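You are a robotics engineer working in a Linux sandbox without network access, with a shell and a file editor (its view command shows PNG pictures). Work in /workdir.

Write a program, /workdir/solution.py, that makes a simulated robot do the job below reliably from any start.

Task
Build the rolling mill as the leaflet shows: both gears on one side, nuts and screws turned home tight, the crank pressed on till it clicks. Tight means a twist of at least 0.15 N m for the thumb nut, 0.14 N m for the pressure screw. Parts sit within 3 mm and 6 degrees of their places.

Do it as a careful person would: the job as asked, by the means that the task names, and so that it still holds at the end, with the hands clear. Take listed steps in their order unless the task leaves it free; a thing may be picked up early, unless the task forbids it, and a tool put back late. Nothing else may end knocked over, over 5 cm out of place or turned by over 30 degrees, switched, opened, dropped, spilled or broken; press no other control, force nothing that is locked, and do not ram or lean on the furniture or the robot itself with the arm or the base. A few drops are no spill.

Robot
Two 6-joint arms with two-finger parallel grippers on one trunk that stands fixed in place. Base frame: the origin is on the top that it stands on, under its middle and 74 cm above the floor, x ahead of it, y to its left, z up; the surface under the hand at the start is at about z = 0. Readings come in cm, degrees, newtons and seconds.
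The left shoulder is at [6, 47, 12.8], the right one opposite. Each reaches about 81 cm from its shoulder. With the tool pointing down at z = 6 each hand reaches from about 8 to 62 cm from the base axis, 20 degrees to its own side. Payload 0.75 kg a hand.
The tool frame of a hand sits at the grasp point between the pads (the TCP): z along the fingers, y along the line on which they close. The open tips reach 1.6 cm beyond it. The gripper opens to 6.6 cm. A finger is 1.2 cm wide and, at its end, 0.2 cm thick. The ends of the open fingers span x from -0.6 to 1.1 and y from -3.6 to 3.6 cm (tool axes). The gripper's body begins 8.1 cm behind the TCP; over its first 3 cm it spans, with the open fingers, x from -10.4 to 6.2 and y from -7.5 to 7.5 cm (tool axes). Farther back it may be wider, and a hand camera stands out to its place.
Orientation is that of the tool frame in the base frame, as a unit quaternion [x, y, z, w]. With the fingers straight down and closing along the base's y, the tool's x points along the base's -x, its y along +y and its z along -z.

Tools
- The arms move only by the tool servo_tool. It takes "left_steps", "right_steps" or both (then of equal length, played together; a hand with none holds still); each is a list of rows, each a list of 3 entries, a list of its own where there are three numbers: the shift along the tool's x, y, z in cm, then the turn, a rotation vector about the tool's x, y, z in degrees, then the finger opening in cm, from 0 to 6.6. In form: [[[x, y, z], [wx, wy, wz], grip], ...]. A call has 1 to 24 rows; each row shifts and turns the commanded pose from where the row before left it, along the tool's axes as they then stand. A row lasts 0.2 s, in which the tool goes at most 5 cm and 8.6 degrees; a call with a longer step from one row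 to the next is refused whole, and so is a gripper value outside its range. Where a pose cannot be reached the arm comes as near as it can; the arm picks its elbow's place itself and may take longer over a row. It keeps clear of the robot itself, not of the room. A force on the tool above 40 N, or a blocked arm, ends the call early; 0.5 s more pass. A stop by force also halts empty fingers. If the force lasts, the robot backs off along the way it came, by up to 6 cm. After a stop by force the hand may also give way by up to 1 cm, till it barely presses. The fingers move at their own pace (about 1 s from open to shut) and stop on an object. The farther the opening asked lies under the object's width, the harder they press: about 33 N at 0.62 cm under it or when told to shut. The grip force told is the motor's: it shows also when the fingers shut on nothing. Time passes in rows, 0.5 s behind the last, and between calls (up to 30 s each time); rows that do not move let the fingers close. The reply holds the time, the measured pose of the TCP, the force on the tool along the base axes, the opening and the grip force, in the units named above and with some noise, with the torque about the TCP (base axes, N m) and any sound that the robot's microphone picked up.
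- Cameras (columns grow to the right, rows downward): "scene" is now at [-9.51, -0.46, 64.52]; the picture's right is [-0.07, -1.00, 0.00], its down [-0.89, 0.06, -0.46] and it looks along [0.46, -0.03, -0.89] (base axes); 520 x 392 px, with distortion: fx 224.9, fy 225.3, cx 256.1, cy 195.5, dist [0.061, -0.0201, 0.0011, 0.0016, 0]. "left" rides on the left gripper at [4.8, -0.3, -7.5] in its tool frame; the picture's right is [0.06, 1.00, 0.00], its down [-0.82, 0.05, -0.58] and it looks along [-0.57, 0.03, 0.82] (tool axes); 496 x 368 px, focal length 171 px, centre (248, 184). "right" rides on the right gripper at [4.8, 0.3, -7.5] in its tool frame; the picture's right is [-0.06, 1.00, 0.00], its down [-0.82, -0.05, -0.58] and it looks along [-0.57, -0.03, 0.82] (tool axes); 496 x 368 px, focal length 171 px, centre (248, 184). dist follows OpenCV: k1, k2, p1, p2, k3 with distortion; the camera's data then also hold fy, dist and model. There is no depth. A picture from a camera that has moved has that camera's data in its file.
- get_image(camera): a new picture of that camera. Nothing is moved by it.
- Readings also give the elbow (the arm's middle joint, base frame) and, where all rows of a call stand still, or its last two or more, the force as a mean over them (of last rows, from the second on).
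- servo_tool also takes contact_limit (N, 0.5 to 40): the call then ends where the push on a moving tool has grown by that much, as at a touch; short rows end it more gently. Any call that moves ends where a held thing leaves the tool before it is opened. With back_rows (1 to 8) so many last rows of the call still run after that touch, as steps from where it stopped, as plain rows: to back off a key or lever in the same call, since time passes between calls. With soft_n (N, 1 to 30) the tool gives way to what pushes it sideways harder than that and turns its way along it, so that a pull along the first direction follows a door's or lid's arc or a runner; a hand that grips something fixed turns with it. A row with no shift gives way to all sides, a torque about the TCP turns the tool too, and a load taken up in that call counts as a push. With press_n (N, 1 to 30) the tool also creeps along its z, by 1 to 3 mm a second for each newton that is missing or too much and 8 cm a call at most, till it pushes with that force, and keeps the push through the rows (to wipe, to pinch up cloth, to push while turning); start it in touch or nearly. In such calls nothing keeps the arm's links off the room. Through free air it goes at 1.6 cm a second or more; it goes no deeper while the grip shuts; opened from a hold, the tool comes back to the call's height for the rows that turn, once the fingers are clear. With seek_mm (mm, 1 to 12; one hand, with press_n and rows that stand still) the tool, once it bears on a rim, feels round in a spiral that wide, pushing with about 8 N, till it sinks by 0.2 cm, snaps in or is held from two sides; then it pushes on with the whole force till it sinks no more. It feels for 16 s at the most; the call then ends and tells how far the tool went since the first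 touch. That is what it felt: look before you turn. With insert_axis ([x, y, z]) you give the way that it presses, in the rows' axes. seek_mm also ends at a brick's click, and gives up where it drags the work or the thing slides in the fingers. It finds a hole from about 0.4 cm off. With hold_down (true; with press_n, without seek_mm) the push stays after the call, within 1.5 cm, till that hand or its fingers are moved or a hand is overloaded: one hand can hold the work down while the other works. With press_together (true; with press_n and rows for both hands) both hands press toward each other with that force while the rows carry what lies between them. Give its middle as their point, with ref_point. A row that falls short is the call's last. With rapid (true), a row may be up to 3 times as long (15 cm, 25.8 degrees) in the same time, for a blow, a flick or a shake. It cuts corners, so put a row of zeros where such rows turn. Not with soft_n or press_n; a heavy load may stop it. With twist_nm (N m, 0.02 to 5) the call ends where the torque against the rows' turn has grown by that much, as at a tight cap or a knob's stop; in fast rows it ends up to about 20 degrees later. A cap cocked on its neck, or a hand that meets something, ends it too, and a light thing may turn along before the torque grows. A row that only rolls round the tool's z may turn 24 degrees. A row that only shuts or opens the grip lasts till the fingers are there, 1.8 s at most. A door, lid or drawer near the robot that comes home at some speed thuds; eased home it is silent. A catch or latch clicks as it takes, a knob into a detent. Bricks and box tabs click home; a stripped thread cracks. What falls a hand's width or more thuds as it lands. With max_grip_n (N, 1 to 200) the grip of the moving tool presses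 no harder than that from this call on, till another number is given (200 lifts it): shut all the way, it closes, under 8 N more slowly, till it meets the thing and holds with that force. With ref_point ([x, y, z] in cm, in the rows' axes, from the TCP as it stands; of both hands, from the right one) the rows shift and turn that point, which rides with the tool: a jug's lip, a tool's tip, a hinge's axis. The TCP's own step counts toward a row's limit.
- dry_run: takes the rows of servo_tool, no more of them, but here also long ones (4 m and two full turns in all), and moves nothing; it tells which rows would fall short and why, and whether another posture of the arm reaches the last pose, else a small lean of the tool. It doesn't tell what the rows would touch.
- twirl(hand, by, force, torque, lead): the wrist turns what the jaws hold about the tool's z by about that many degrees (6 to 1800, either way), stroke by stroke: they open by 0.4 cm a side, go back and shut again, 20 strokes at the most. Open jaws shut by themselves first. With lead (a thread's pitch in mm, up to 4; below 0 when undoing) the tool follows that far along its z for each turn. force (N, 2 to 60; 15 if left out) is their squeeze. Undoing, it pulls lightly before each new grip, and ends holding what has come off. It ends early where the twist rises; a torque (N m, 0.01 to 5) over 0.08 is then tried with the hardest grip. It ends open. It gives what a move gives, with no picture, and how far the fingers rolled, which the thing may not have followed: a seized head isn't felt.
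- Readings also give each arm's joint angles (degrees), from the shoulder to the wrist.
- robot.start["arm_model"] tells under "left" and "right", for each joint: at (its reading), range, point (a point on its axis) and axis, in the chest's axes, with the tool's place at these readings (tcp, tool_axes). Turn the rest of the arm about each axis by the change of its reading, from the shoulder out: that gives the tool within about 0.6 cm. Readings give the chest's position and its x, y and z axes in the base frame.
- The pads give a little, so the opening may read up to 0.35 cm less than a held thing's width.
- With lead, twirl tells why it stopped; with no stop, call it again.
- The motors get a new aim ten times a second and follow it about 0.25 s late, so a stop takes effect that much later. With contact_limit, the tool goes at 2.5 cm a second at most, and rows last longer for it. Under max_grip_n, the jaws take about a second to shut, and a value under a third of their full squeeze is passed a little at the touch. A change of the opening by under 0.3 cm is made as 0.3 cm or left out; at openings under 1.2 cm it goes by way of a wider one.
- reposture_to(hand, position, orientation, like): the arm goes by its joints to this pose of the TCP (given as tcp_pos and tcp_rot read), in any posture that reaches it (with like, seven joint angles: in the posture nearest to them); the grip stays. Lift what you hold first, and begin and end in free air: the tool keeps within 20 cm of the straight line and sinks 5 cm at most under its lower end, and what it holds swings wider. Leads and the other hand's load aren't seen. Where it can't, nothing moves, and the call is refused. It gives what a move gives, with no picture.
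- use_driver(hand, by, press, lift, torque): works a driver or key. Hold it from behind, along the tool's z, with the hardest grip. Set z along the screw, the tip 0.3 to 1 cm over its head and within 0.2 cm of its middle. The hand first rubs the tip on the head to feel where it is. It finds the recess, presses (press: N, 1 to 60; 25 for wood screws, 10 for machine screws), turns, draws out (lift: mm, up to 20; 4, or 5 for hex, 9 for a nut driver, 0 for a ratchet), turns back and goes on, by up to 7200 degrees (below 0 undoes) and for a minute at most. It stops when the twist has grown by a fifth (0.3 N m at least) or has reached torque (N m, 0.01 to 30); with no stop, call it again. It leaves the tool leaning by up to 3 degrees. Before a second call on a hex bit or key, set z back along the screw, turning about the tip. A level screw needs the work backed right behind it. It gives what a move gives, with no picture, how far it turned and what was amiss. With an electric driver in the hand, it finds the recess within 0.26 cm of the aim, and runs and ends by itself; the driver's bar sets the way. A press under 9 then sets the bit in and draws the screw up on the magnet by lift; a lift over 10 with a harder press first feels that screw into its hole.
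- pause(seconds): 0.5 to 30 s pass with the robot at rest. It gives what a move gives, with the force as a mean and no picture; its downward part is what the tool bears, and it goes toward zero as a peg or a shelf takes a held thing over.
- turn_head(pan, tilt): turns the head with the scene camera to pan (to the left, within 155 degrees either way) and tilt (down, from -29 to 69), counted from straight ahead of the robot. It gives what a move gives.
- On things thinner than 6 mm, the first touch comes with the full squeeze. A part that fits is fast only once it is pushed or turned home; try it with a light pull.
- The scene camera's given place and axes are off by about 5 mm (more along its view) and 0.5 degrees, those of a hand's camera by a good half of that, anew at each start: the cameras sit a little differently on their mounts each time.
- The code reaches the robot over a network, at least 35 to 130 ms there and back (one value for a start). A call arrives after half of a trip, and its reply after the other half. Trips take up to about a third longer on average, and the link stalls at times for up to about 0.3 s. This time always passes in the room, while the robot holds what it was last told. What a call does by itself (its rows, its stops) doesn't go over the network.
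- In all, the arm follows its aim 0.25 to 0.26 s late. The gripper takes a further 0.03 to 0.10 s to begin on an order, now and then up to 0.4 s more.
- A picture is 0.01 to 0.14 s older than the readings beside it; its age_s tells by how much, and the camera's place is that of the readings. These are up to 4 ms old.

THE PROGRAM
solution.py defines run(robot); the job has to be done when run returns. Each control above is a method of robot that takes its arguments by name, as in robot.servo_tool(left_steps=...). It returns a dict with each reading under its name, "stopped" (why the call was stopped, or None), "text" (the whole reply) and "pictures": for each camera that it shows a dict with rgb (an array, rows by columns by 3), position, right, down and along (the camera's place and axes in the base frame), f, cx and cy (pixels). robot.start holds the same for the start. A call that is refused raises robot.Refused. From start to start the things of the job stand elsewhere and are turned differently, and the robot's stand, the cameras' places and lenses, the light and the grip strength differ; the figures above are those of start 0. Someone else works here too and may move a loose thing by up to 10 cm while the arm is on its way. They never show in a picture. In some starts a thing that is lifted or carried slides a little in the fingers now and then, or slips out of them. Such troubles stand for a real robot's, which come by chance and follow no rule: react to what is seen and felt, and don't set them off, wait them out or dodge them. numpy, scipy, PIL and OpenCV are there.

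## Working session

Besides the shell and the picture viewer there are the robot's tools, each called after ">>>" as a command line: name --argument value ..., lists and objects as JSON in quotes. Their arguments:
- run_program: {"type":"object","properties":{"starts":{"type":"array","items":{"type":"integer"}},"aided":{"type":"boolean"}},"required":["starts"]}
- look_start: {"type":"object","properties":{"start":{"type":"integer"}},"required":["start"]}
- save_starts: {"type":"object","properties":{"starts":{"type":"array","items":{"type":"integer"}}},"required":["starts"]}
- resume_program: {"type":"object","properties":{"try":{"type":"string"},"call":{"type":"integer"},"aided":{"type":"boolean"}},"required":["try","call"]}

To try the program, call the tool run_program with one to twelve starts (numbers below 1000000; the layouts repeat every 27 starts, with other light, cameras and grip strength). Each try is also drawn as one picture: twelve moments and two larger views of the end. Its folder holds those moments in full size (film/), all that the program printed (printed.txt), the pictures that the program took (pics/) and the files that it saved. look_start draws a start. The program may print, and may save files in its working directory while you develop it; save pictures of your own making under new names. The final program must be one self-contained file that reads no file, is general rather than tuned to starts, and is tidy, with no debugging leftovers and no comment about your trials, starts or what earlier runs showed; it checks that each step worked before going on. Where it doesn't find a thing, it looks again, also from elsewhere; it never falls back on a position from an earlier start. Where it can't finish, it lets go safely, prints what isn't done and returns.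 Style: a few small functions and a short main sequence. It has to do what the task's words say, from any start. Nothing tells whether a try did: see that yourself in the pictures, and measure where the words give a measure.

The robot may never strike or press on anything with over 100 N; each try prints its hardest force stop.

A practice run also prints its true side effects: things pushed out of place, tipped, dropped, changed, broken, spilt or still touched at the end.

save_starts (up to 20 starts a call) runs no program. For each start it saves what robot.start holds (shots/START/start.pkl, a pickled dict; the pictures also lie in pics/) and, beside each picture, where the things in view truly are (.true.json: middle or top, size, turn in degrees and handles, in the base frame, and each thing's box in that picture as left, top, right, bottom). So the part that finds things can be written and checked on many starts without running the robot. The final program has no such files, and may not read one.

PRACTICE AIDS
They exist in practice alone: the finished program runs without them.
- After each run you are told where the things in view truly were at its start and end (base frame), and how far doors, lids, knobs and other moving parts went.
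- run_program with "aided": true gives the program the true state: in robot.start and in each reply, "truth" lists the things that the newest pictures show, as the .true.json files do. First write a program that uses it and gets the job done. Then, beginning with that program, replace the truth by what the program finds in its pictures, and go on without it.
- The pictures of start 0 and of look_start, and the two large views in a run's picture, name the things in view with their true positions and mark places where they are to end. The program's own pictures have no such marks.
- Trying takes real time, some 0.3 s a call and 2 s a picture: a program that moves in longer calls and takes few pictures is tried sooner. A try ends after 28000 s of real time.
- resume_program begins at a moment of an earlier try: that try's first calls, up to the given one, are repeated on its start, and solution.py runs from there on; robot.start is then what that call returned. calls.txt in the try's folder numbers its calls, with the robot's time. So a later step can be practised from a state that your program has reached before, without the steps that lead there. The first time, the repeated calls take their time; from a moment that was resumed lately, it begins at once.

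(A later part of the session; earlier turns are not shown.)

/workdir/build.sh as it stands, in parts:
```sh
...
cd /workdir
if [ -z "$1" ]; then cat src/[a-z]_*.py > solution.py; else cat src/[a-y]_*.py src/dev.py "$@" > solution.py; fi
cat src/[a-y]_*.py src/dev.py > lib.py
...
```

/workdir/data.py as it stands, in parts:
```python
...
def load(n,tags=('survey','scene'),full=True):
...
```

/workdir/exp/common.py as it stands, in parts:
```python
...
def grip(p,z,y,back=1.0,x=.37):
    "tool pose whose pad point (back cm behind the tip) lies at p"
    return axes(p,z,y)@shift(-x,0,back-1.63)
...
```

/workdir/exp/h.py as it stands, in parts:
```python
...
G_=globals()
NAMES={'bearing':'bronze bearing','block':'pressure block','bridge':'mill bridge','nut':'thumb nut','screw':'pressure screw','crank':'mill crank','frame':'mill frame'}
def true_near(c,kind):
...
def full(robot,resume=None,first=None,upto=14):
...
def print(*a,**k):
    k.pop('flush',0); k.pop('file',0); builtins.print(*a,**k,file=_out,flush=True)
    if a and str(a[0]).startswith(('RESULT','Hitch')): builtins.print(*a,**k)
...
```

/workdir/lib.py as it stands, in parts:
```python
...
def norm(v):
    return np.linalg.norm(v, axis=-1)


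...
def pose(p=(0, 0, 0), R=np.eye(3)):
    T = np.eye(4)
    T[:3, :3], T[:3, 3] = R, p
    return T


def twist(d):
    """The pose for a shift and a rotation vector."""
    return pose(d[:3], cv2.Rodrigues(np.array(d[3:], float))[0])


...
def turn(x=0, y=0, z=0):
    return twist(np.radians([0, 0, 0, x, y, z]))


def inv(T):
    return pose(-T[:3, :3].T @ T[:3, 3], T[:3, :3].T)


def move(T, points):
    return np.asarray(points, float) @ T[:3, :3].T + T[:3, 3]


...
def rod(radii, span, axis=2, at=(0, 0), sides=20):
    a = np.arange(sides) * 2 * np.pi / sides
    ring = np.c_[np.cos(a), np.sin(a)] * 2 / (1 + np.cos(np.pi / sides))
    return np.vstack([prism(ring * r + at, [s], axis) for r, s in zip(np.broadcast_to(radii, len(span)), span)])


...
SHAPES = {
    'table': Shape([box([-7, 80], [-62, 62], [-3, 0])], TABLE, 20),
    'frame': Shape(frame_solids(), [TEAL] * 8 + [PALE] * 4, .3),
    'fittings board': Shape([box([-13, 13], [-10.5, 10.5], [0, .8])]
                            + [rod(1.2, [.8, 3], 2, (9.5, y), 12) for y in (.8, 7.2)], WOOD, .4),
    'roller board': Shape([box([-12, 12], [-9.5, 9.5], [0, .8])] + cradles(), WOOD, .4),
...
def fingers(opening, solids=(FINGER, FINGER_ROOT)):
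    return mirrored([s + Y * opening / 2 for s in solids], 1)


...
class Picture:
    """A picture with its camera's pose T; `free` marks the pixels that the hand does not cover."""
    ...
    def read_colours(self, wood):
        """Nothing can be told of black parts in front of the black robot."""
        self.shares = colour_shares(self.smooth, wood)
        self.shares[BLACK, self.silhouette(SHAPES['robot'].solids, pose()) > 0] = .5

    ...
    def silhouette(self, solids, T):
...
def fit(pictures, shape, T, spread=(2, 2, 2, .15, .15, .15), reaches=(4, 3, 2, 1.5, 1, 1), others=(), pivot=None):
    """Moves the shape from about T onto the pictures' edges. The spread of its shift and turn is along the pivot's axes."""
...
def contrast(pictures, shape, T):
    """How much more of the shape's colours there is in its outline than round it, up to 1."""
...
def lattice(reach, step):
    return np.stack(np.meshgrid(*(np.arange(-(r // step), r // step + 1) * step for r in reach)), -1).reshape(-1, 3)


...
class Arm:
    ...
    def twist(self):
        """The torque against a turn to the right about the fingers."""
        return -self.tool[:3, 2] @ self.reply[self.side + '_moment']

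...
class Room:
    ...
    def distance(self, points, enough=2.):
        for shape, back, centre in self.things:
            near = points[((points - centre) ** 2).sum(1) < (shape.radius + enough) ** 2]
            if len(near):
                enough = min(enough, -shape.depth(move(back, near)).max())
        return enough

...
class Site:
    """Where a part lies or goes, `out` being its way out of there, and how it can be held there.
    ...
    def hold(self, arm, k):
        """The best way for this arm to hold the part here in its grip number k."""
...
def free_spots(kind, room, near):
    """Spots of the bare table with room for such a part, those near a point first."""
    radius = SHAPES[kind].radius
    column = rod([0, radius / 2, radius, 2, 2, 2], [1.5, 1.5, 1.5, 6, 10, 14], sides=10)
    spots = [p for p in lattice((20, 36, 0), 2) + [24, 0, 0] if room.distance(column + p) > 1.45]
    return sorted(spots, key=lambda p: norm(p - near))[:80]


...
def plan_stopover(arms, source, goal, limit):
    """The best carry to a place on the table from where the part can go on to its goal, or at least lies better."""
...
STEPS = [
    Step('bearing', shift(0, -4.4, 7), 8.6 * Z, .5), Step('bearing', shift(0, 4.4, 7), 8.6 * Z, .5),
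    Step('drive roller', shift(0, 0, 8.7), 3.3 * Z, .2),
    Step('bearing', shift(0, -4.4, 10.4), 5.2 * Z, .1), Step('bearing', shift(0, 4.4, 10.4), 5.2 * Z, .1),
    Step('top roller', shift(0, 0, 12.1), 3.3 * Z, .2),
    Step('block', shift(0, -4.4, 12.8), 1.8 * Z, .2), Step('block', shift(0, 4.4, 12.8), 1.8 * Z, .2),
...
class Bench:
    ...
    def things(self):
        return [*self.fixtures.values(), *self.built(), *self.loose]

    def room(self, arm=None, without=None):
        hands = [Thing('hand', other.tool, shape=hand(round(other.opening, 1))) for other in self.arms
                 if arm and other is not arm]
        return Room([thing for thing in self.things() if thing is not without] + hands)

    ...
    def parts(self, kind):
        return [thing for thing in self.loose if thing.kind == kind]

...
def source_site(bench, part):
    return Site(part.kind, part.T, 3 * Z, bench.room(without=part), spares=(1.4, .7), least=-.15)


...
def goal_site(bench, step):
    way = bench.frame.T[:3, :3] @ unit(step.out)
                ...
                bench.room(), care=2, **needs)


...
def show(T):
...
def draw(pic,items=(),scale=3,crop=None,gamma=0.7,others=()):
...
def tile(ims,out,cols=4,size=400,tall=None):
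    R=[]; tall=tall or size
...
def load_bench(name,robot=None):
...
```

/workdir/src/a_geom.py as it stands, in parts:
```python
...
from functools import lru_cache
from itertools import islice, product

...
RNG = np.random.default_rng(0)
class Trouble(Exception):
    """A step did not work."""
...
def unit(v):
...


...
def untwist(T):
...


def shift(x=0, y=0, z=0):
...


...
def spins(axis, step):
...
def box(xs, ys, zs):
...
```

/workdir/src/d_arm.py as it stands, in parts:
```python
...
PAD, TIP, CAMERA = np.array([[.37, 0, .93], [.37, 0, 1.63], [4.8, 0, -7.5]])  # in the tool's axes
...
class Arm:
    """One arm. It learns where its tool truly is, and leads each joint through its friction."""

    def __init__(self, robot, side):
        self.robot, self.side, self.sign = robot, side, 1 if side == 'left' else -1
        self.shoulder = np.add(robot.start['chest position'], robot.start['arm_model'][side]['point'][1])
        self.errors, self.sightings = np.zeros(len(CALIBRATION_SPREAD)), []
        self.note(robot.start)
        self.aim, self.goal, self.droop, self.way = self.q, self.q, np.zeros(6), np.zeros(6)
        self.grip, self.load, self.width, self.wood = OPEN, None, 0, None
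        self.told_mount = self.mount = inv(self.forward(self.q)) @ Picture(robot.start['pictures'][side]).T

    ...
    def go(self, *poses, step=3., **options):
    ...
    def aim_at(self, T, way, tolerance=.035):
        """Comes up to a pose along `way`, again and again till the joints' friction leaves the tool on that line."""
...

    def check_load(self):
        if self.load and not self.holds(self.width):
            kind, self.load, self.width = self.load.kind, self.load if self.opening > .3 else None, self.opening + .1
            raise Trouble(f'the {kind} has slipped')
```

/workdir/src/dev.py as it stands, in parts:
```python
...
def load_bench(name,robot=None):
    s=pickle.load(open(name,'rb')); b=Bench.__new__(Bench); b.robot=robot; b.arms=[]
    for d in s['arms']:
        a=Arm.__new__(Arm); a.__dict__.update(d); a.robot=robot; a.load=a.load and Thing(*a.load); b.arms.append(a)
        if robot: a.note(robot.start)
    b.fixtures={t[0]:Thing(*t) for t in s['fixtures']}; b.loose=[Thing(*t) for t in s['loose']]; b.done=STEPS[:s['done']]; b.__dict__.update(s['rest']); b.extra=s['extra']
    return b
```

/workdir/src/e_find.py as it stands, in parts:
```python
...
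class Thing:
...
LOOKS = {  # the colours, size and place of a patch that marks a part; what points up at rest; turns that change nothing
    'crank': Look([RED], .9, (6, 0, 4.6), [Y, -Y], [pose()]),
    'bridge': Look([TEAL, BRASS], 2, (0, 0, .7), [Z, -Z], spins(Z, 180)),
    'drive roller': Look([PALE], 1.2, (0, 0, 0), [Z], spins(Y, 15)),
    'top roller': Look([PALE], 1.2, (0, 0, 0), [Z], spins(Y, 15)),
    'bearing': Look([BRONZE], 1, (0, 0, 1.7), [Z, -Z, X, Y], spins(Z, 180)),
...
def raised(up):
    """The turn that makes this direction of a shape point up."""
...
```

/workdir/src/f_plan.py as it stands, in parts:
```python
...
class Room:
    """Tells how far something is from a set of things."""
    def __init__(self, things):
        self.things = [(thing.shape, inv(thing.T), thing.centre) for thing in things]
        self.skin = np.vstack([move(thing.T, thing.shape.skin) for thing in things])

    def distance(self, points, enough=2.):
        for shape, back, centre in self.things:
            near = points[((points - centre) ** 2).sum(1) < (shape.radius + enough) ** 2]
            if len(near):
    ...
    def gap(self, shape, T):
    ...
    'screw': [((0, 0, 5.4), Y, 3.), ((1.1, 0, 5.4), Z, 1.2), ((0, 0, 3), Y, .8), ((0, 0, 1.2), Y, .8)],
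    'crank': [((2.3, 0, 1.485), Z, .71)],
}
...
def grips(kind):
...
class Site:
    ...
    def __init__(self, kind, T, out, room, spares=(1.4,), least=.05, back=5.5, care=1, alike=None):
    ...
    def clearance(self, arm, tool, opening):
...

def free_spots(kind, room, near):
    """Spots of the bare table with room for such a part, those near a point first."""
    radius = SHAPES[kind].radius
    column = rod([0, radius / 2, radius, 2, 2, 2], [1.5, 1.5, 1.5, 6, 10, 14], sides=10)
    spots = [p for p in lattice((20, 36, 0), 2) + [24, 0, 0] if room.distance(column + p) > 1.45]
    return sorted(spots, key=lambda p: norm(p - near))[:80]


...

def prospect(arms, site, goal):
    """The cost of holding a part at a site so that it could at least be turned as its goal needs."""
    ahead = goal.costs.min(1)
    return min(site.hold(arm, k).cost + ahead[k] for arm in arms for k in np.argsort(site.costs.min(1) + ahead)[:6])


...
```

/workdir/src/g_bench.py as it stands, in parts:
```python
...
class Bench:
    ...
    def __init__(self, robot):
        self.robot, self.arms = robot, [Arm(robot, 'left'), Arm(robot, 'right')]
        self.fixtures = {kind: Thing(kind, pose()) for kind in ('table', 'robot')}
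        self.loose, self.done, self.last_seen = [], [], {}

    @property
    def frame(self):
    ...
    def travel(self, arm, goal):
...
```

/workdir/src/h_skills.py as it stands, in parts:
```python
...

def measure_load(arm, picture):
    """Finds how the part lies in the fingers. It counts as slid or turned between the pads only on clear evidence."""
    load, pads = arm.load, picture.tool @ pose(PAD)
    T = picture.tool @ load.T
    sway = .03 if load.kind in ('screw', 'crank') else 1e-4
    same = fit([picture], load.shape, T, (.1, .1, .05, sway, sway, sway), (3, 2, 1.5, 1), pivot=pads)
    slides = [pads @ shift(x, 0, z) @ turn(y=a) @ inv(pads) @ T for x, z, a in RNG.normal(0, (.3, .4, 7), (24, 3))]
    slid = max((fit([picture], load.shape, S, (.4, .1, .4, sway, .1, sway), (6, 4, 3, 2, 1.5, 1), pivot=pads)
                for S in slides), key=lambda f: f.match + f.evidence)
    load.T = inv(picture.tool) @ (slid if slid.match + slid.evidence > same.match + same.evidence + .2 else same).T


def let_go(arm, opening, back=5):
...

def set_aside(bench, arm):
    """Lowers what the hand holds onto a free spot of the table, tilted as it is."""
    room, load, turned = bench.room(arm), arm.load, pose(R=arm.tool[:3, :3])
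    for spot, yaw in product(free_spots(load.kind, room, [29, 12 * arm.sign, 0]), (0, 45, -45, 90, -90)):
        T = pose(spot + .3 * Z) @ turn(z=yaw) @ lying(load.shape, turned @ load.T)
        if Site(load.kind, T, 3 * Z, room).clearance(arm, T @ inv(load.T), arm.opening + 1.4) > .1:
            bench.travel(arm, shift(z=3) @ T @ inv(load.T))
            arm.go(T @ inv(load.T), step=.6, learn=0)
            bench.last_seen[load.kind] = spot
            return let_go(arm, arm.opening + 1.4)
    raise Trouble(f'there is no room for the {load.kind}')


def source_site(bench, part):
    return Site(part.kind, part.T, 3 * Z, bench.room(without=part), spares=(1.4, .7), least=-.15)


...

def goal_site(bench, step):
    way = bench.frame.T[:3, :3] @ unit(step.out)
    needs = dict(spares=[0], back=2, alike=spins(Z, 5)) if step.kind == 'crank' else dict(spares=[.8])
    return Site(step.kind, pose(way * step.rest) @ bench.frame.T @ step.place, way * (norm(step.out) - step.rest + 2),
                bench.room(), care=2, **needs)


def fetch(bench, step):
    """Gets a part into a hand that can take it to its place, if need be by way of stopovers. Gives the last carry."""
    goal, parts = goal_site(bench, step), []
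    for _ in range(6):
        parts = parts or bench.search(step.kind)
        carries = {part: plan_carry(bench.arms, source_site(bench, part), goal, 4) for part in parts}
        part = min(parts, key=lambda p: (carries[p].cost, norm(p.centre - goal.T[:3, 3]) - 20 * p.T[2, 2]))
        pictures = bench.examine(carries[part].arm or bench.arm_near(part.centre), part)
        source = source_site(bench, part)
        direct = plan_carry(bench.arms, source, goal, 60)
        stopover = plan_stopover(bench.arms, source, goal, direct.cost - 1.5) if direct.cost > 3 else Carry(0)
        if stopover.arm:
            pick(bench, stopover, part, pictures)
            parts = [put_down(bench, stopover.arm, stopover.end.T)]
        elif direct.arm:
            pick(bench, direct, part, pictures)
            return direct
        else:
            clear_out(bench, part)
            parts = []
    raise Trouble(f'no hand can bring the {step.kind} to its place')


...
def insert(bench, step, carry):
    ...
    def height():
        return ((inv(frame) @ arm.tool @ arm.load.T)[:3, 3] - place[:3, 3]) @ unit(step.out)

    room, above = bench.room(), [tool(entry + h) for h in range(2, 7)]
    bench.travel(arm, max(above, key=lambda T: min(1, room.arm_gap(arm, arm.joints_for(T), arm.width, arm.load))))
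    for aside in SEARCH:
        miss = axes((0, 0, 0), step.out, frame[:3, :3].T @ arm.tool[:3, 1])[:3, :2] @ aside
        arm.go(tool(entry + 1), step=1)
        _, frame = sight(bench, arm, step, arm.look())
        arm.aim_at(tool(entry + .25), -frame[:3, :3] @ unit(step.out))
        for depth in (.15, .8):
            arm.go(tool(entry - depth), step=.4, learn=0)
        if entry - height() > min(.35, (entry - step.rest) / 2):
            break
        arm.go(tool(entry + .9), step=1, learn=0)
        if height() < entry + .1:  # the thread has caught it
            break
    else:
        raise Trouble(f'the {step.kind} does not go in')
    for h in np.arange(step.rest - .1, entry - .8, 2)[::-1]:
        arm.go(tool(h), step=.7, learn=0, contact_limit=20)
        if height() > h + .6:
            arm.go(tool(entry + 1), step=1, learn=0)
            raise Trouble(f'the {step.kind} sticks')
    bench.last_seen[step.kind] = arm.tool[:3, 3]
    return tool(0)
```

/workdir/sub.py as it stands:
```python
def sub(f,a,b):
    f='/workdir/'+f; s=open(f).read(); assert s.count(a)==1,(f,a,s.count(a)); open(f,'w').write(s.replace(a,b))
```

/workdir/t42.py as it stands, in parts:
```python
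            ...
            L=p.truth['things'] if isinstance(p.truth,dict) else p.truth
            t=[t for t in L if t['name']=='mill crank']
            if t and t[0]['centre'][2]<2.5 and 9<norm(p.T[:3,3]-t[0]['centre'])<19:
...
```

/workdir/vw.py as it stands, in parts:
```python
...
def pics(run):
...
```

```bash
cd /workdir; grep -h "held thing left" runs/03[3-8]*/log.txt -c | tr '\n' ' '; echo; for f in runs/03[3-8]*/log.txt; do echo $f $(grep -c "   picked" $f) picks; grep "held thing left" $f | cut -c1-90; python3 - $f <<'E'
import sys,re,numpy as np
for l in open(sys.argv[1]):
    if l.startswith('  pick '): kind=l.split(']')[1].split()[1]
    m=re.match(r'\s+load \[(\d+).*moved \[(.*?)\] est \[(.*?)\] tilt ([\d.]+) TRUE \[(.*?)\] (\d+)',l)
    if m:
        mv=np.array(m[2].split(),float); e=np.array(m[3].split(),float); t=np.array(m[5].split(','),float); te,tt=float(m[4]),float(m[6])
        if np.abs(mv[:3]).max()>.3 or np.abs(mv[3:]).max()>2.5 or np.abs(e-t).max()>.55 or (abs(te-tt)>2.5 and kind not in('drive','top')): print('    ',m[1],kind,'moved',mv,'est-true',(e-t).round(2),te,tt)
E
done
```

```text
0 1 0 1 0 0 0 1 1 0 0 1 0 0 0 0 0 0 2 
runs/033_start0/log.txt 21 picks
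     1804 crank moved [ 0.02 -0.02  0.06  0.43  1.04  0.02] est-true [ 1.37  1.03 -3.23] 97.4 95.0
     1808 crank moved [ 0.05 -0.24 -0.06 -3.58 -0.77 -0.02] est-true [ 1.52  0.01 -3.36] 94.5 93.0
runs/033_start1/log.txt 20 picks
   ! [801 t1499 cpu260] servo_tool stopped in row 5 (right hand): the held thing left the 
     1050 screw moved [ 0.5   0.13 -0.08  1.19 -9.65  0.01] est-true [ 0.28  0.61 -0.23] 10.3 14.0
     1062 screw moved [-0.02  0.01  0.    0.1   0.03  0.13] est-true [ 0.25  0.71 -0.16] 0.4 4.0
runs/033_start3/log.txt 4 picks
     222 drive moved [-0.03  0.09  0.18  3.16 -0.    0.  ] est-true [ 0.01  0.03 -0.15] 176.6 88.0
runs/033_start4/log.txt 16 picks
   ! [728 t1377 cpu286] servo_tool stopped in row 5 (right hand): the held thing left the 
     138 bearing moved [-0.02  0.01 -0.1  -0.   -0.    0.  ] est-true [-0.15  0.48 -0.12] 0.5 4.0
     679 nut moved [ 0.13 -0.01  0.31  0.   -0.11 -0.  ] est-true [-0.01  0.24 -0.01] 0.6 1.0
     727 nut moved [ 0.35 -0.   -0.55 -0.   -1.13  0.  ] est-true [-0.02  0.19  0.09] 0.4 0.0
runs/036_start1/log.txt 18 picks
runs/036_start11/log.txt 15 picks
runs/036_start13/log.txt 13 picks
     295 bearing moved [-0.42  0.01  0.05 -0.    7.99 -0.  ] est-true [ 0.32  0.23 -0.08] 8.2 1.0
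     305 bearing moved [-0.   -0.   -0.01 -0.   -0.   -0.  ] est-true [ 0.24  0.2  -0.12] 1.0 8.0
     316 bearing moved [ 0.1  -0.03 -0.24 -0.   -2.61 -0.  ] est-true [ 0.33  0.24 -0.26] 2.7 12.0
     438 top moved [-0.06 -0.03  0.33 -0.3  -0.   -0.  ] est-true [ 0.02  0.29 -0.06] 0.3 90.0
runs/036_start2/log.txt 18 picks
   ! [494 t947 cpu192] servo_tool stopped in row 5 (right hand): the held thing left the t
     96 bearing moved [ 0.12 -0.02 -0.1   0.   -2.92 -0.  ] est-true [-0.08 -0.01 -0.06] 2.8 3.0
     172 bearing moved [ 0.51  0.   -0.26 -0.   -8.61  0.  ] est-true [ 0.11  0.02 -0.19] 8.8 4.0
     571 block moved [ 0.35  0.05  0.21 -0.   -1.78 -0.  ] est-true [-0.03  0.01 -0.12] 0.7 1.0
     762 nut moved [-0.04  0.07 -0.54  0.   -0.53  0.  ] est-true [-0.06  0.    0.12] 0.1 0.0
runs/036_start6/log.txt 17 picks
   ! [269 t474 cpu109] servo_tool stopped in row 3 (right hand): the held thing left the t
     326 bearing moved [ 0.26  0.03 -0.21 -0.   -5.91  0.  ] est-true [ 0.03 -0.03 -0.03] 6.2 7.0
     554 bearing moved [-0.43  0.09 -0.15 -0.    5.82 -0.  ] est-true [ 0.21 -0.16 -0.19] 4.9 1.0
     559 bearing moved [-0.   -0.01 -0.   -0.   -0.   -0.  ] est-true [ 0.24 -0.03 -0.29] 0.6 6.0
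runs/036_start7/log.txt 15 picks
runs/037_start7/log.txt 1 picks
runs/038_start10/log.txt 21 picks
   ! [1124 t2055 cpu315] servo_tool stopped in row 9 (right hand): the held thing left the
     174 bearing moved [-0.04  0.01 -0.   -0.    0.   -0.  ] est-true [-0.15  0.65 -0.33] 1.0 1.0
     178 bearing moved [ 0.   -0.   -0.01 -0.    0.   -0.  ] est-true [ 0.11  0.59 -0.15] 0.2 0.0
     263 bearing moved [ 0.16 -0.02 -0.21  0.   -3.39 -0.  ] est-true [ 0.09  0.39 -0.01] 3.4 4.0
     308 bearing moved [-0.   -0.12  0.08 -2.69 -0.    0.  ] est-true [0.1  0.38 0.13] 87.0 86.0
     371 bearing moved [-0.04 -0.04 -0.04 -0.    0.    0.  ] est-true [-0.02  0.6  -0.31] 0.9 1.0
     375 bearing moved [-0.  0.  0. -0.  0.  0.] est-true [ 0.1   0.62 -0.03] 0.3 0.0
     538 block moved [-0.05  0.01 -0.06  0.   -0.   -0.  ] est-true [ 0.04  0.59 -0.04] 0.3 1.0
     578 bridge moved [ 0.   -0.   -0.01 -0.   -0.   -0.  ] est-true [ 0.16  0.61 -0.09] 0.4 1.0
     585 bridge moved [-0.01 -0.    0.    0.    0.   -0.  ] est-true [ 0.12  0.58 -0.08] 0.5 0.0
     596 bridge moved [-0.  0.  0.  0.  0. -0.] est-true [ 0.09  0.65 -0.07] 0.3 1.0
     610 bridge moved [-0.    0.   -0.24  0.   -0.   -0.  ] est-true [ 0.08  0.66 -0.01] 0.5 2.0
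     848 screw moved [ 0.01  0.03 -1.27  0.59  0.5  -0.21] est-true [ 0.07  0.27 -0.02] 0.7 1.0
runs/038_start14/log.txt 13 picks
     573 bridge moved [-0.04 -0.08 -0.03 -0.    0.   -0.  ] est-true [-0.07  0.3   0.17] 2.5 32.0
runs/038_start15/log.txt 18 picks
     451 block moved [ 0.05  0.   -0.34  0.   -1.03 -0.  ] est-true [0.17 0.07 0.02] 1.1 1.0
     527 bridge moved [ 0.02  0.   -0.37 -0.13 -0.    0.  ] est-true [-0.06  0.16  0.04] 0.3 1.0
     981 screw moved [ 0.36  0.07 -0.1   0.73 -3.49  0.12] est-true [ 0.22 -0.06 -0.02] 86.5 90.0
     985 screw moved [-0.01  0.01  0.01 -0.01  0.19  0.06] est-true [ 0.12 -0.05  0.08] 90.2 94.0
runs/038_start17/log.txt 19 picks
runs/038_start18/log.txt 22 picks
     757 nut moved [-0.17  0.01 -0.13 -0.    6.23 -0.  ] est-true [0.01 0.01 0.08] 5.8 0.0
     1557 crank moved [ 0.25  0.39 -0.09  1.81 -0.94 -2.22] est-true [ 0.1  -0.06  0.38] 91.3 89.0
     1639 crank moved [ 0.01 -0.   -0.    0.05  0.01  0.09] est-true [0.12 0.1  0.33] 90.6 88.0
     1652 crank moved [ 0.    0.01 -0.   -0.04 -0.05 -0.22] est-true [0.1  0.14 0.26] 89.6 87.0
runs/038_start22/log.txt 4 picks
     177 bearing moved [-0.63 -0.   -0.97 -0.    2.47 -0.  ] est-true [ 0.26 -0.08 -0.31] 2.4 5.0
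     219 bearing moved [-0.35 -0.07 -0.21 -0.    1.69  0.  ] est-true [-0.01 -0.01 -0.22] 1.5 0.0
     301 bearing moved [-0.11  0.   -0.25  0.    1.06  0.  ] est-true [ 0.12 -0.04 -0.21] 1.2 5.0
     316 bearing moved [-0.02  0.01 -0.07  0.   -0.    0.  ] est-true [ 0.23 -0.02 -0.24] 0.8 9.0
     333 bearing moved [-0.02 -0.   -0.06  0.    0.    0.  ] est-true [ 0.23  0.   -0.27] 0.3 9.0
runs/038_start5/log.txt 18 picks
     1052 screw moved [-1.71 -0.08  0.55 -0.5  12.88  0.19] est-true [-0.1   0.61 -1.  ] 77.5 90.0
     1057 screw moved [ 0.   -0.01  0.01  0.36  0.02  0.14] est-true [-0.04 -0.33 -1.03] 90.3 103.0
runs/038_start8/log.txt 19 picks
   ! [312 t568 cpu119] servo_tool stopped in row 3 (right hand): the held thing left the t
   ! [359 t654 cpu131] servo_tool stopped in row 3 (right hand): the held thing left the t
     183 bearing moved [ 0.44  0.01 -0.26 -0.   -7.94 -0.  ] est-true [ 0.15  0.2  -0.16] 7.8 4.0
     411 bearing moved [ 6.600e-01 -1.000e-02 -3.600e-01 -0.000e+00 -1.079e+01  0.000e+00] est-true [ 0.24 -0.06 -0.17] 10.3 3.0
     527 block moved [ 0.21  0.   -0.48  0.   -6.61 -0.  ] est-true [ 0.14  0.07 -0.17] 6.2 3.0
```

```bash
cd /workdir; export OMP_NUM_THREADS=1 OPENBLAS_NUM_THREADS=1; cat > t43.py <<'E'
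from vw import *
ims=[]
for run,ns in (('038_start14',[567,573]),('038_start22',[177,316]),('038_start8',[406,411]),('036_start13',[295,305,316]),('038_start5',[1052,1057]),('036_start6',[559])):
    for p in pics(run):
        if p.n in ns and p.items:
            it=[i for i in p.items if 'frame' not in i[0]][:1]
            im=draw(p,it,4,(148,60,348,260),gamma=.55).copy(); cv2.putText(im,f'{run} {p.n}',(5,40),0,1.2,(255,255,255),2); ims.append(im)
tile(ims,'v/a.png',4,400)
E
python3 t43.py
```

```text
(no output)
```

View /workdir/v/a.png

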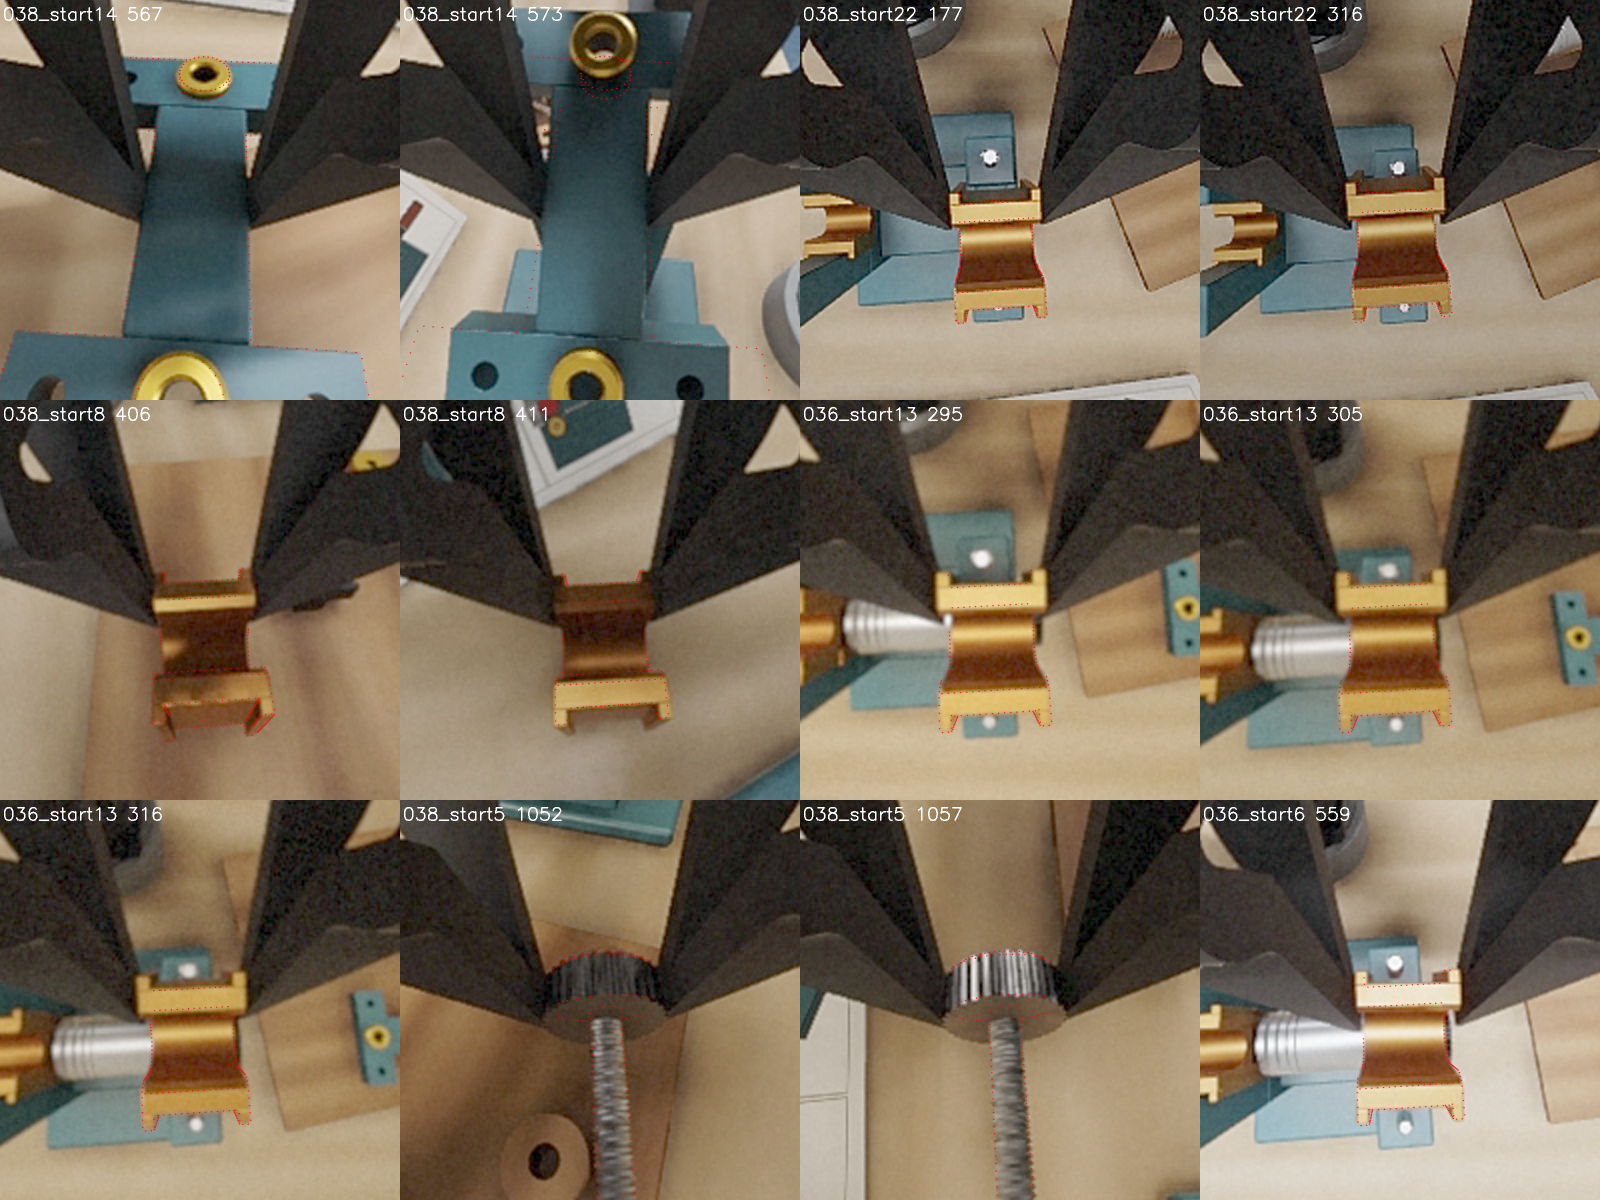

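```bash
cd /workdir; export OMP_NUM_THREADS=1 OPENBLAS_NUM_THREADS=1; cat > t44.py <<'E'
# dataset of in-hand pictures
from vw import *
import glob,re
NAMES={'bearing':'bronze bearing','block':'pressure block','bridge':'mill bridge','nut':'thumb nut','screw':'pressure screw','crank':'mill crank'}
D=[]
for f in sorted(glob.glob('runs/03[3-8]*/log.pkl')):
    run=f.split('/')[1]; txt=open(f.replace('.pkl','.txt')).read()
    mv={int(m[1]):np.array(m[2].split(),float) for m in re.finditer(r'load \[(\d+) .*?moved \[(.*?)\]',txt)}
    for e in pickle.load(open(f,'rb')):
        if e['n'] in mv and e.get('items') and e.get('truth'):
            k,T=e['items'][0]
            L=e['truth']['things'] if isinstance(e['truth'],dict) else e['truth']; c=move(T,SHAPES[k].centre)
            t=min((t for t in L if t['name']==NAMES.get(k,k)),key=lambda t:norm(t['centre']-c),default=None)
            d=mv[e['n']]; e=dict(e,run=run,kind=k,est=T,prior=T@inv(twist(np.r_[d[:3],np.radians(d[3:])])),truth=t); D.append(e)
pickle.dump(D,open('v/loads.pkl','wb')); print(len(D))
E
python3 t44.py; cat > t45.py <<'E'
from lib import *
import sys
def pic(e):
    p=Picture(dict(right=X,down=Y,along=Z,position=[0,0,0],rgb=cv2.imdecode(e['jpg'],1),f=e['f'][0],cx=e['c'][0]+.5,cy=e['c'][1]+.5))
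    p.T,p.tool=e['T'],e['tool']
    cov=p.silhouette(fingers(e['opening']),p.T@inv(e['mount'])); cov[310:]=1
    p.free=cv2.erode(1-cov,np.ones((5,5),np.uint8),borderValue=0); p.read_colours(e['wood']); return p
D=pickle.load(open('v/loads.pkl','rb'))
if __name__=='__main__':
    R={}
    for e in D:
        p=pic(e); sh=SHAPES[e['kind']]; f=fit([p],sh,e['est'],(.02,.02,.02,1e-4,1e-4,1e-4),(1,))
        R.setdefault(e['kind'],[]).append((f.match,f.evidence,contrast([p],sh,e['est']),e['run'],e['n']))
    for k,r in R.items():
        a=np.array([x[:3] for x in r],float); print(k,len(r),'match',np.percentile(a[:,0],[0,5,25,50,90]),'evid',np.percentile(a[:,1],[0,5,25,50,90]),'contrast',np.percentile(a[:,2],[0,5,25,50,90]))
        for x in sorted(r)[:4]: print('    %.2f %.2f %.2f'%x[:3],*x[3:])
E
python3 t45.py
```

```text
685
bearing 227 match [0.41 0.55 0.63 0.68 0.78] evid [0.18 0.22 0.26 0.3  0.38] contrast [0.28 0.41 0.5  0.64 0.8 ]
    0.41 0.23 0.67 038_start17 91
    0.43 0.19 0.64 033_start0 257
    0.44 0.21 0.61 038_start8 262
    0.46 0.23 0.49 038_start5 140
drive roller 34 match [0.41 0.45 0.51 0.54 0.58] evid [0.22 0.23 0.3  0.32 0.36] contrast [0.24 0.31 0.39 0.47 0.66]
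    0.41 0.22 0.31 038_start8 228
    0.43 0.24 0.38 038_start17 230
    0.47 0.26 0.44 033_start0 218
    0.49 0.29 0.59 033_start0 213
top roller 32 match [0.44 0.47 0.53 0.58 0.64] evid [0.21 0.23 0.3  0.33 0.37] contrast [0.35 0.42 0.5  0.56 0.67]
    0.44 0.26 0.63 036_start13 433
    0.46 0.24 0.54 033_start0 388
    0.47 0.25 0.57 033_start0 383
    0.47 0.21 0.55 038_start17 405
block 97 match [0.52 0.58 0.71 0.82 0.92] evid [0.14 0.19 0.26 0.3  0.36] contrast [0.02 0.51 0.66 0.79 0.84]
    0.52 0.15 0.66 036_start7 491
    0.54 0.14 0.42 033_start0 496
    0.55 0.20 0.63 036_start13 480
    0.56 0.23 0.76 036_start7 497
bridge 42 match [0.26 0.62 0.76 0.79 0.85] evid [0.03 0.27 0.3  0.32 0.35] contrast [0.34 0.64 0.69 0.71 0.89]
    0.26 0.03 0.34 038_start14 573
    0.59 0.28 0.76 036_start1 570
    0.62 0.33 0.62 036_start1 574
    0.68 0.27 0.88 038_start15 523
nut 82 match [0.6  0.67 0.79 0.84 0.94] evid [0.29 0.31 0.35 0.39 0.46] contrast [0.38 0.56 0.65 0.71 0.8 ]
    0.60 0.31 0.38 038_start15 777
    0.61 0.30 0.70 033_start0 694
    0.61 0.34 0.76 038_start18 731
    0.64 0.29 0.72 038_start17 653
screw 109 match [0.47 0.56 0.69 0.76 0.84] evid [0.18 0.22 0.35 0.4  0.46] contrast [-0.13  0.08  0.33  0.54  0.79]
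    0.47 0.24 0.51 036_start1 922
    0.50 0.19 0.21 038_start5 1052
    0.52 0.34 0.49 033_start4 921
    0.54 0.20 0.50 033_start1 1010
crank 62 match [0.29 0.53 0.61 0.71 0.82] evid [0.13 0.17 0.2  0.22 0.32] contrast [0.15 0.4  0.61 0.67 0.8 ]
    0.29 0.13 0.15 033_start0 1804
    0.40 0.21 0.28 033_start0 1808
    0.51 0.16 0.67 038_start18 1339
    0.53 0.17 0.66 038_start18 1458
```

```bash
cd /workdir; export OMP_NUM_THREADS=1 OPENBLAS_NUM_THREADS=1; cat t34.py; cat t28.py; ls runs/038_start22/*.pkl
```

```text
from t25 import *
import lib
ims=[]
for n in eval(sys.argv[1]):
    b=bench_for(n); b.done=STEPS[:4]
    b.loose=[t for t in b.loose if t.kind not in('bearing','drive roller')]
    goal=goal_site(b,STEPS[4]); room=b.room()
    im=np.full((560,800,3),255,np.uint8); P=lambda p:np.c_[400-np.atleast_2d(p)[:,1]*9,480-np.atleast_2d(p)[:,0]*9].astype(np.int32)
    for t in b.things():
        if t.kind!='table':
            for s in t.shape.solids: cv2.polylines(im,[cv2.convexHull(P(move(t.T,s)))],1,(0,0,0))
    for p in free_spots('bearing',room,goal.T[:3,3]):
        cv2.circle(im,tuple(P(p)[0].tolist()),2,(0,0,255),-1)
    cv2.putText(im,str(n),(10,30),0,1,(0,0,0),2)
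    for p in lattice((21,12,0),3)+[24,0,0]:
        if room.distance(rod([0,2,2],[2.5,2.5,2.5])+p,3)<1.9: continue
        c=[]
        for yaw in (0,45,90,135):
            s=Site('bearing',pose(p)@turn(z=yaw),3*Z,room); ks=np.argsort(s.costs.min(1))[:14]
            c.append(min(s.hold(b.arms[1],k).cost for k in ks)+min(s.hold(b.arms[0],k).cost for k in ks))
        cv2.putText(im,'%.1f'%min(c) if min(c)<9 else 'x',tuple((P(p)[0]+[-12,4]).tolist()),0,.38,(255,0,0),1,cv2.LINE_AA)
    ims.append(im)
cv2.imwrite('v/a.png',np.hstack(ims))
# kinematic dry run of the whole pipeline
from t25 import *
import lib, traceback
DIST=[0]
def follow(a,path,learn=1,**o):
    a.q=a.goal=a.aim=path[-1]; DIST[0]+=len(path)*.2+.6; return True
Arm.follow=follow
def set_grip(a,o,**k): a.grip=float(np.clip(o,0,6.6)); a.opening=a.grip if o else W[0]
W=[2]; Bench.survey=lambda b,p:None; Arm.holds=lambda a,w:True; Arm.set_grip=set_grip; Arm.look=lambda a:None; Arm.check_load=lambda a:None
lib.measure_load=lambda a,p:setattr(a,'opening',a.width); lib.sight=lambda b,a,s,p:(None,b.frame.T); lib.contrast=lambda *a:1; lib.fit=lambda P,s,T,*a,**k:Fit(T,1,1)
lib.identify=lambda kind,P,spot,T:Thing(kind,T,1)
_pick=lib.pick
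def pick_(b,c,t,p):
    LINE.append(f'{c.arm.side[0].upper()}{lean(c.start.T@c.grip.G):.0f}>{lean(c.end.T@c.grip.G):.0f}:{c.cost:.1f}'+(f'v{len(p)}' if len(p)<3 else '')); c.arm.opening=c.start.opening; _pick(b,c,t,p)
lib.pick=pick_
_sa=lib.set_aside
def sa_(b,a):
    LINE.append(f'OUT{a.side[0]}{lean(a.tool):.0f}'); k=a.load.kind; _sa(b,a); b.loose.append(Thing(k,pose(b.last_seen[k])@lying(SHAPES[k],raised(LOOKS[k].ups[-1]))))
lib.set_aside=sa_
if __name__=='__main__':
  for n in eval(sys.argv[1]):
    b=bench_for(n); b.last_seen={}; LINE=[]; DIST[0]=0
    for st in STEPS[:int(sys.argv[2]) if len(sys.argv)>2 else 99]:
        t1=time.time(); LINE.append('|'+st.kind[:2])
        try: c=lib.fetch(b,st); lib.insert(b,st,c); let_go(c.arm,c.arm.width+.8)
        except Trouble as e:
            fr=traceback.extract_tb(e.__traceback__); LINE.append(f'FAIL({e}; '+'>'.join(f'{f.name}' for f in fr[1:])+')'); save_bench(f'v/fail{n}_{len(b.done)}.pkl',b)
            for a in b.arms: a.load=None; a.q=a.goal=a.joints_for(down(27,a.sign*32,24,-a.sign*40))
            if b.missing(st.kind)==0: b.loose.remove(next(t for t in b.loose if t.kind==st.kind))
        b.done.append(st)
        if time.time()-t1>8: LINE.append(f'[{time.time()-t1:.0f}s]')
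    print(n,*LINE,int(DIST[0]),flush=True)
runs/038_start22/c155.pkl
runs/038_start22/c187.pkl
runs/038_start22/c246.pkl
runs/038_start22/c346.pkl
runs/038_start22/c447.pkl
runs/038_start22/c74.pkl
runs/038_start22/log.pkl
```

```bash
cd /workdir; export OMP_NUM_THREADS=1 OPENBLAS_NUM_THREADS=1; cat > t46.py <<'E'
from lib import *
import sys
b=load_bench('runs/038_start22/c155.pkl')
print(show(b.fixtures['leaflet'].T))
goal=goal_site(b,STEPS[1]); room=b.room()
im=np.full((700,1000,3),255,np.uint8); P=lambda p:np.c_[500-np.atleast_2d(p)[:,1]*12,640-np.atleast_2d(p)[:,0]*12].astype(np.int32)
for t in b.things():
    if t.kind!='table':
        for s in t.shape.solids: cv2.polylines(im,[cv2.convexHull(P(move(t.T,s)))],1,(0,0,0))
for p in free_spots('bearing',room,goal.T[:3,3]): cv2.circle(im,tuple(P(p)[0].tolist()),2,(0,0,255),-1)
for p in lattice((20,14,0),2)+[24,0,0]:
    if room.distance(rod([0,2,2],[2.5,2.5,2.5])+p,3)<1.: continue
    c=[]
    for yaw in (0,45,90,135):
        s=Site('bearing',pose(p)@turn(z=yaw),3*Z,room); ks=np.argsort(s.costs.min(1))[:20]
        c.append([min(s.hold(a,k).cost for k in ks) for a in b.arms])
    c=np.array(c); m=c.sum(1).min()
    cv2.putText(im,'%.0f'%m if m<9 else 'L'*int(c[:,0].min()<9)+'R'*int(c[:,1].min()<9),tuple((P(p)[0]+[-8,10]).tolist()),0,.38,(255,0,0),1,cv2.LINE_AA)
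cv2.imwrite('v/a.png',im)
part=min(b.parts('bearing'),key=lambda t:norm(t.centre-[3.7,-13,2.6]))
src=source_site(b,part); c=plan_stopover(b.arms,src,goal,40); print(c.cost,c.arm and c.end.T[:3,3])
E
time python3 t46.py
```

```text
[43.42  1.52  0.   -0.    0.    2.74]
6.201312179664606 [26. 14.  0.]
real	4m47.078s
user	4m42.500s
sys	0m0.072s
```

View /workdir/v/a.png

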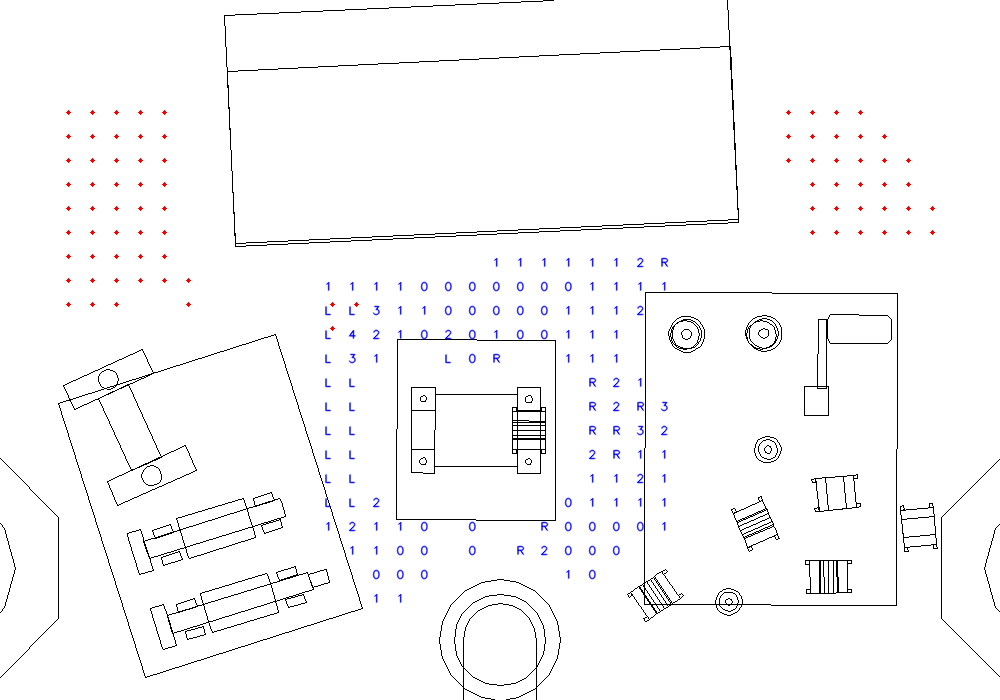

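```bash
cd /workdir; export OMP_NUM_THREADS=1 OPENBLAS_NUM_THREADS=1; cat > ed.py <<'E'
from sub import sub
# free spots
sub('src/f_plan.py','''        self.things = [(thing.shape, inv(thing.T), thing.centre) for thing in things]
        self.skin = np.vstack([move(thing.T, thing.shape.skin) for thing in things])

    def distance(self, points, enough=2.):
        for shape, back, centre in self.things:
''','''        self.things, self.bodies = things, [(thing.shape, inv(thing.T), thing.centre) for thing in things]
        self.skin = np.vstack([move(thing.T, thing.shape.skin) for thing in things])

    def distance(self, points, enough=2.):
        for shape, back, centre in self.bodies:
''')
s=open('src/f_plan.py').read()
a=s.index('def free_spots'); b=s.index('def prospect')
s=s[:a]+'''def free_places(shape, turns, room, near):
    """Poses for a shape on the bare table: near a point and with room about them first, each in the next few turns."""
    clutter, turns = Room([thing for thing in room.things if thing.kind != 'table']), iter(turns)
    spots = [(clutter.distance(p + box([0], [0], [.2, 6, 12]), 5), p) for p in lattice((20, 36, 0), 2) + [24, 0, 0]]
    spots = [p for free, p in sorted(spots, key=lambda s: norm(s[1] - near) - 3 * s[0]) if free > 2.5]
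    for spot in spots[:60]:
        for R in islice(turns, 3):
            T = pose(spot - np.r_[move(R, shape.centre)[:2], move(R, shape.corners)[:, 2].min()]) @ R
            if clutter.gap(shape, T) > 1.2:
                yield T


def resting_places(kind, room, near):
    """Poses in which a part stays when it is let go, the upright ones first."""
    for up in [up for up in LOOKS[kind].ups if up[2] >= 0 and not (kind == 'screw' and up[2])]:
        yield from islice(free_places(SHAPES[kind], (turn(z=k * 137.5) @ raised(up) for k in count()), room, near), 90)


'''+s[b:]
open('src/f_plan.py','w').write(s)
sub('src/a_geom.py','from itertools import islice, product','from itertools import count, cycle, islice, product')
sub('src/f_plan.py',"""    'crank': [((2.3, 0, 1.485), Z, .71)],""","""    'crank': [((0, 0, 1.3), Y, 2.34), ((6, 0, 3.8), X, 2.34), ((3, 0, 1.485), Z, .71)],""")
sub('src/e_find.py',"(6, 0, 4.6), [Y, -Y], [pose()])","(6, 0, 4.6), [unit([-.2, 0, 1]), Y, -Y], [pose()])")
s=open('src/h_skills.py').read()
a=s.index('def set_aside'); b=s.index('def source_site')
s=s[:a]+'''def set_aside(bench, arm):
    """Lowers what the hand holds onto a free spot of the table, tilted as it is."""
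    room, load = bench.room(arm), arm.load
    turns = cycle([turn(z=yaw) @ pose(R=(arm.tool @ load.T)[:3, :3]) for yaw in (0, 45, -45, 90, -90)])
    for T in free_places(load.shape, turns, room, [29, 8 * arm.sign, 0]):
        tool = shift(z=.3) @ T @ inv(load.T)
        if Site(load.kind, T, 3 * Z, room).clearance(arm, tool, arm.opening + 1.4) > .1:
            bench.travel(arm, shift(z=4) @ tool)
            arm.go(tool, step=.6, learn=0, contact_limit=20)
            bench.loose.append(Thing(load.kind, T))
            return let_go(arm, arm.opening + 1.4)
    raise Trouble(f'there is no room for the {load.kind}')


'''+s[b:]
a=s.index('def goal_site'); b=s.index('def fetch')
s=s[:a]+'''def goal_site(bench, step):
    way, crank = bench.frame.T[:3, :3] @ unit(step.out), step.kind == 'crank'
    site = Site(step.kind, pose(way * step.rest) @ bench.frame.T @ step.place, way * (norm(step.out) - step.rest + 2),
                bench.room(), spares=[.8], care=2, alike=crank and spins(Z, 10))
    if crank:  # only a grip on its hub can press it on straight
        site.costs[[move(grip.G, PAD)[0] > 1 for grip in grips('crank')]] = np.inf
    return site


'''+s[b:]
open('src/h_skills.py','w').write(s)
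sub('src/h_skills.py','''    """Finds how the part lies in the fingers. It counts as slid or turned between the pads only on clear evidence."""''','''    """Finds how the part lies in the fingers, and tells whether it shows so. It counts as slid only on clear evidence."""''')
sub('src/h_skills.py','''    slides = [pads @ shift(x, 0, z) @ turn(y=a) @ inv(pads) @ T for x, z, a in RNG.normal(0, (.3, .4, 7), (24, 3))]
''','''    slides = [*RNG.normal(0, (.3, .4, 7), (24, 3)), *RNG.normal(0, (.3, .4, 30), (24 * (same.match < .4), 3))]
    slides = [pads @ shift(x, 0, z) @ turn(y=a) @ inv(pads) @ T for x, z, a in slides]
''')
sub('src/h_skills.py','''    load.T = inv(picture.tool) @ (slid if slid.match + slid.evidence > same.match + same.evidence + .2 else same).T
''','''    best = slid if slid.match + slid.evidence > same.match + same.evidence + .2 else same
    load.T = inv(picture.tool) @ best.T
    return best.match + best.evidence > .5
''')
sub('src/h_skills.py','''        measure_load(arm, picture)
        others.append''','''        if not measure_load(arm, picture):
            raise Trouble(f'the {step.kind} has slid in the fingers')
        others.append''')
sub('src/h_skills.py','''        arm.aim_at(tool(entry + .25)''','''        if np.degrees(norm(untwist(carry.grip.G @ arm.load.T)[3:])) > 6:
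            raise Trouble(f'the {step.kind} has turned in the fingers')
        arm.aim_at(tool(entry + .25)''')
sub('src/h_skills.py','if height() > h + .6:','if height() > h + .8:')
sub('src/h_skills.py','''    bench.last_seen[step.kind] = arm.tool[:3, 3]
''','')
# last seen
sub('src/d_arm.py','''    def __init__(self, robot, side):
        self.robot, self.side, self.sign = robot, side, 1 if side == 'left' else -1
''','''    def __init__(self, robot, side, last_seen):
        self.robot, self.side, self.sign, self.last_seen = robot, side, 1 if side == 'left' else -1, last_seen
''')
sub('src/d_arm.py','''    def check_load(self):
''','''    def check_load(self):
        if self.load:
            self.last_seen[self.load.kind] = self.tool[:3, 3]
''')
sub('src/g_bench.py','''        self.robot, self.arms = robot, [Arm(robot, 'left'), Arm(robot, 'right')]
        self.fixtures = {kind: Thing(kind, pose()) for kind in ('table', 'robot')}
        self.loose, self.done, self.last_seen = [], [], {}
''','''        self.robot, self.loose, self.done, self.last_seen = robot, [], [], {}
        self.arms = [Arm(robot, side, self.last_seen) for side in ('left', 'right')]
        self.fixtures = {kind: Thing(kind, pose()) for kind in ('table', 'robot')}
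''')
sub('src/dev.py',"b.extra=s['extra']\n","b.extra=s['extra']\n    b.__dict__.setdefault('last_seen',{})\n    for a in b.arms: a.last_seen=b.last_seen\n")
E
python3 ed.py; grep -n "count" src/[a-i]_*.py | cut -c1-140
```

```text
src/a_geom.py:4:from itertools import count, cycle, islice, product
src/d_arm.py:131:        count = int(max(norm(T[:3, 3] - begin) / step, np.degrees(np.abs(end - start)).max() / min(6, 4 * step))) + 1
src/d_arm.py:133:        for t in np.arange(1, count + 1) / count:
src/d_arm.py:148:        count = int(max(norm(d[:3]) / 4.9, np.degrees(norm(d[3:])) / 8.5)) + 1
src/d_arm.py:150:        return [[(about(d[3:], -k / count) @ d[:3] / count).tolist(), np.degrees(d[3:] / count).tolist(), self.grip]
src/d_arm.py:151:                for k in range(count)]
src/d_arm.py:188:        count = int(abs(degrees) / rate) + 1
src/d_arm.py:190:        return self.play([[[0, 0, 0], [0, 0, degrees / count], self.grip]] * count, **options)
src/e_find.py:45:def nearest_views(pictures, point, count=5):
src/e_find.py:47:    return sorted(seeing, key=lambda p: norm(p.T[:3, 3] - point))[:count]
src/e_find.py:67:def find(kind, count, pictures, known):
src/e_find.py:71:    for spot in colour_spots(pictures, look.colours, look.size, grid, known)[:count + 5]:
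src/e_find.py:78:    return best[:count]
src/f_plan.py:136:        yield from islice(free_places(SHAPES[kind], (turn(z=k * 137.5) @ raised(up) for k in count()), room, near), 90)
src/g_bench.py:109:        return [step.kind for step in STEPS[len(self.done):]].count(kind) - len(self.parts(kind))
src/h_skills.py:45:    """Finds how the part lies in the fingers, and tells whether it shows so. It counts as slid only on clear evidence.""
```

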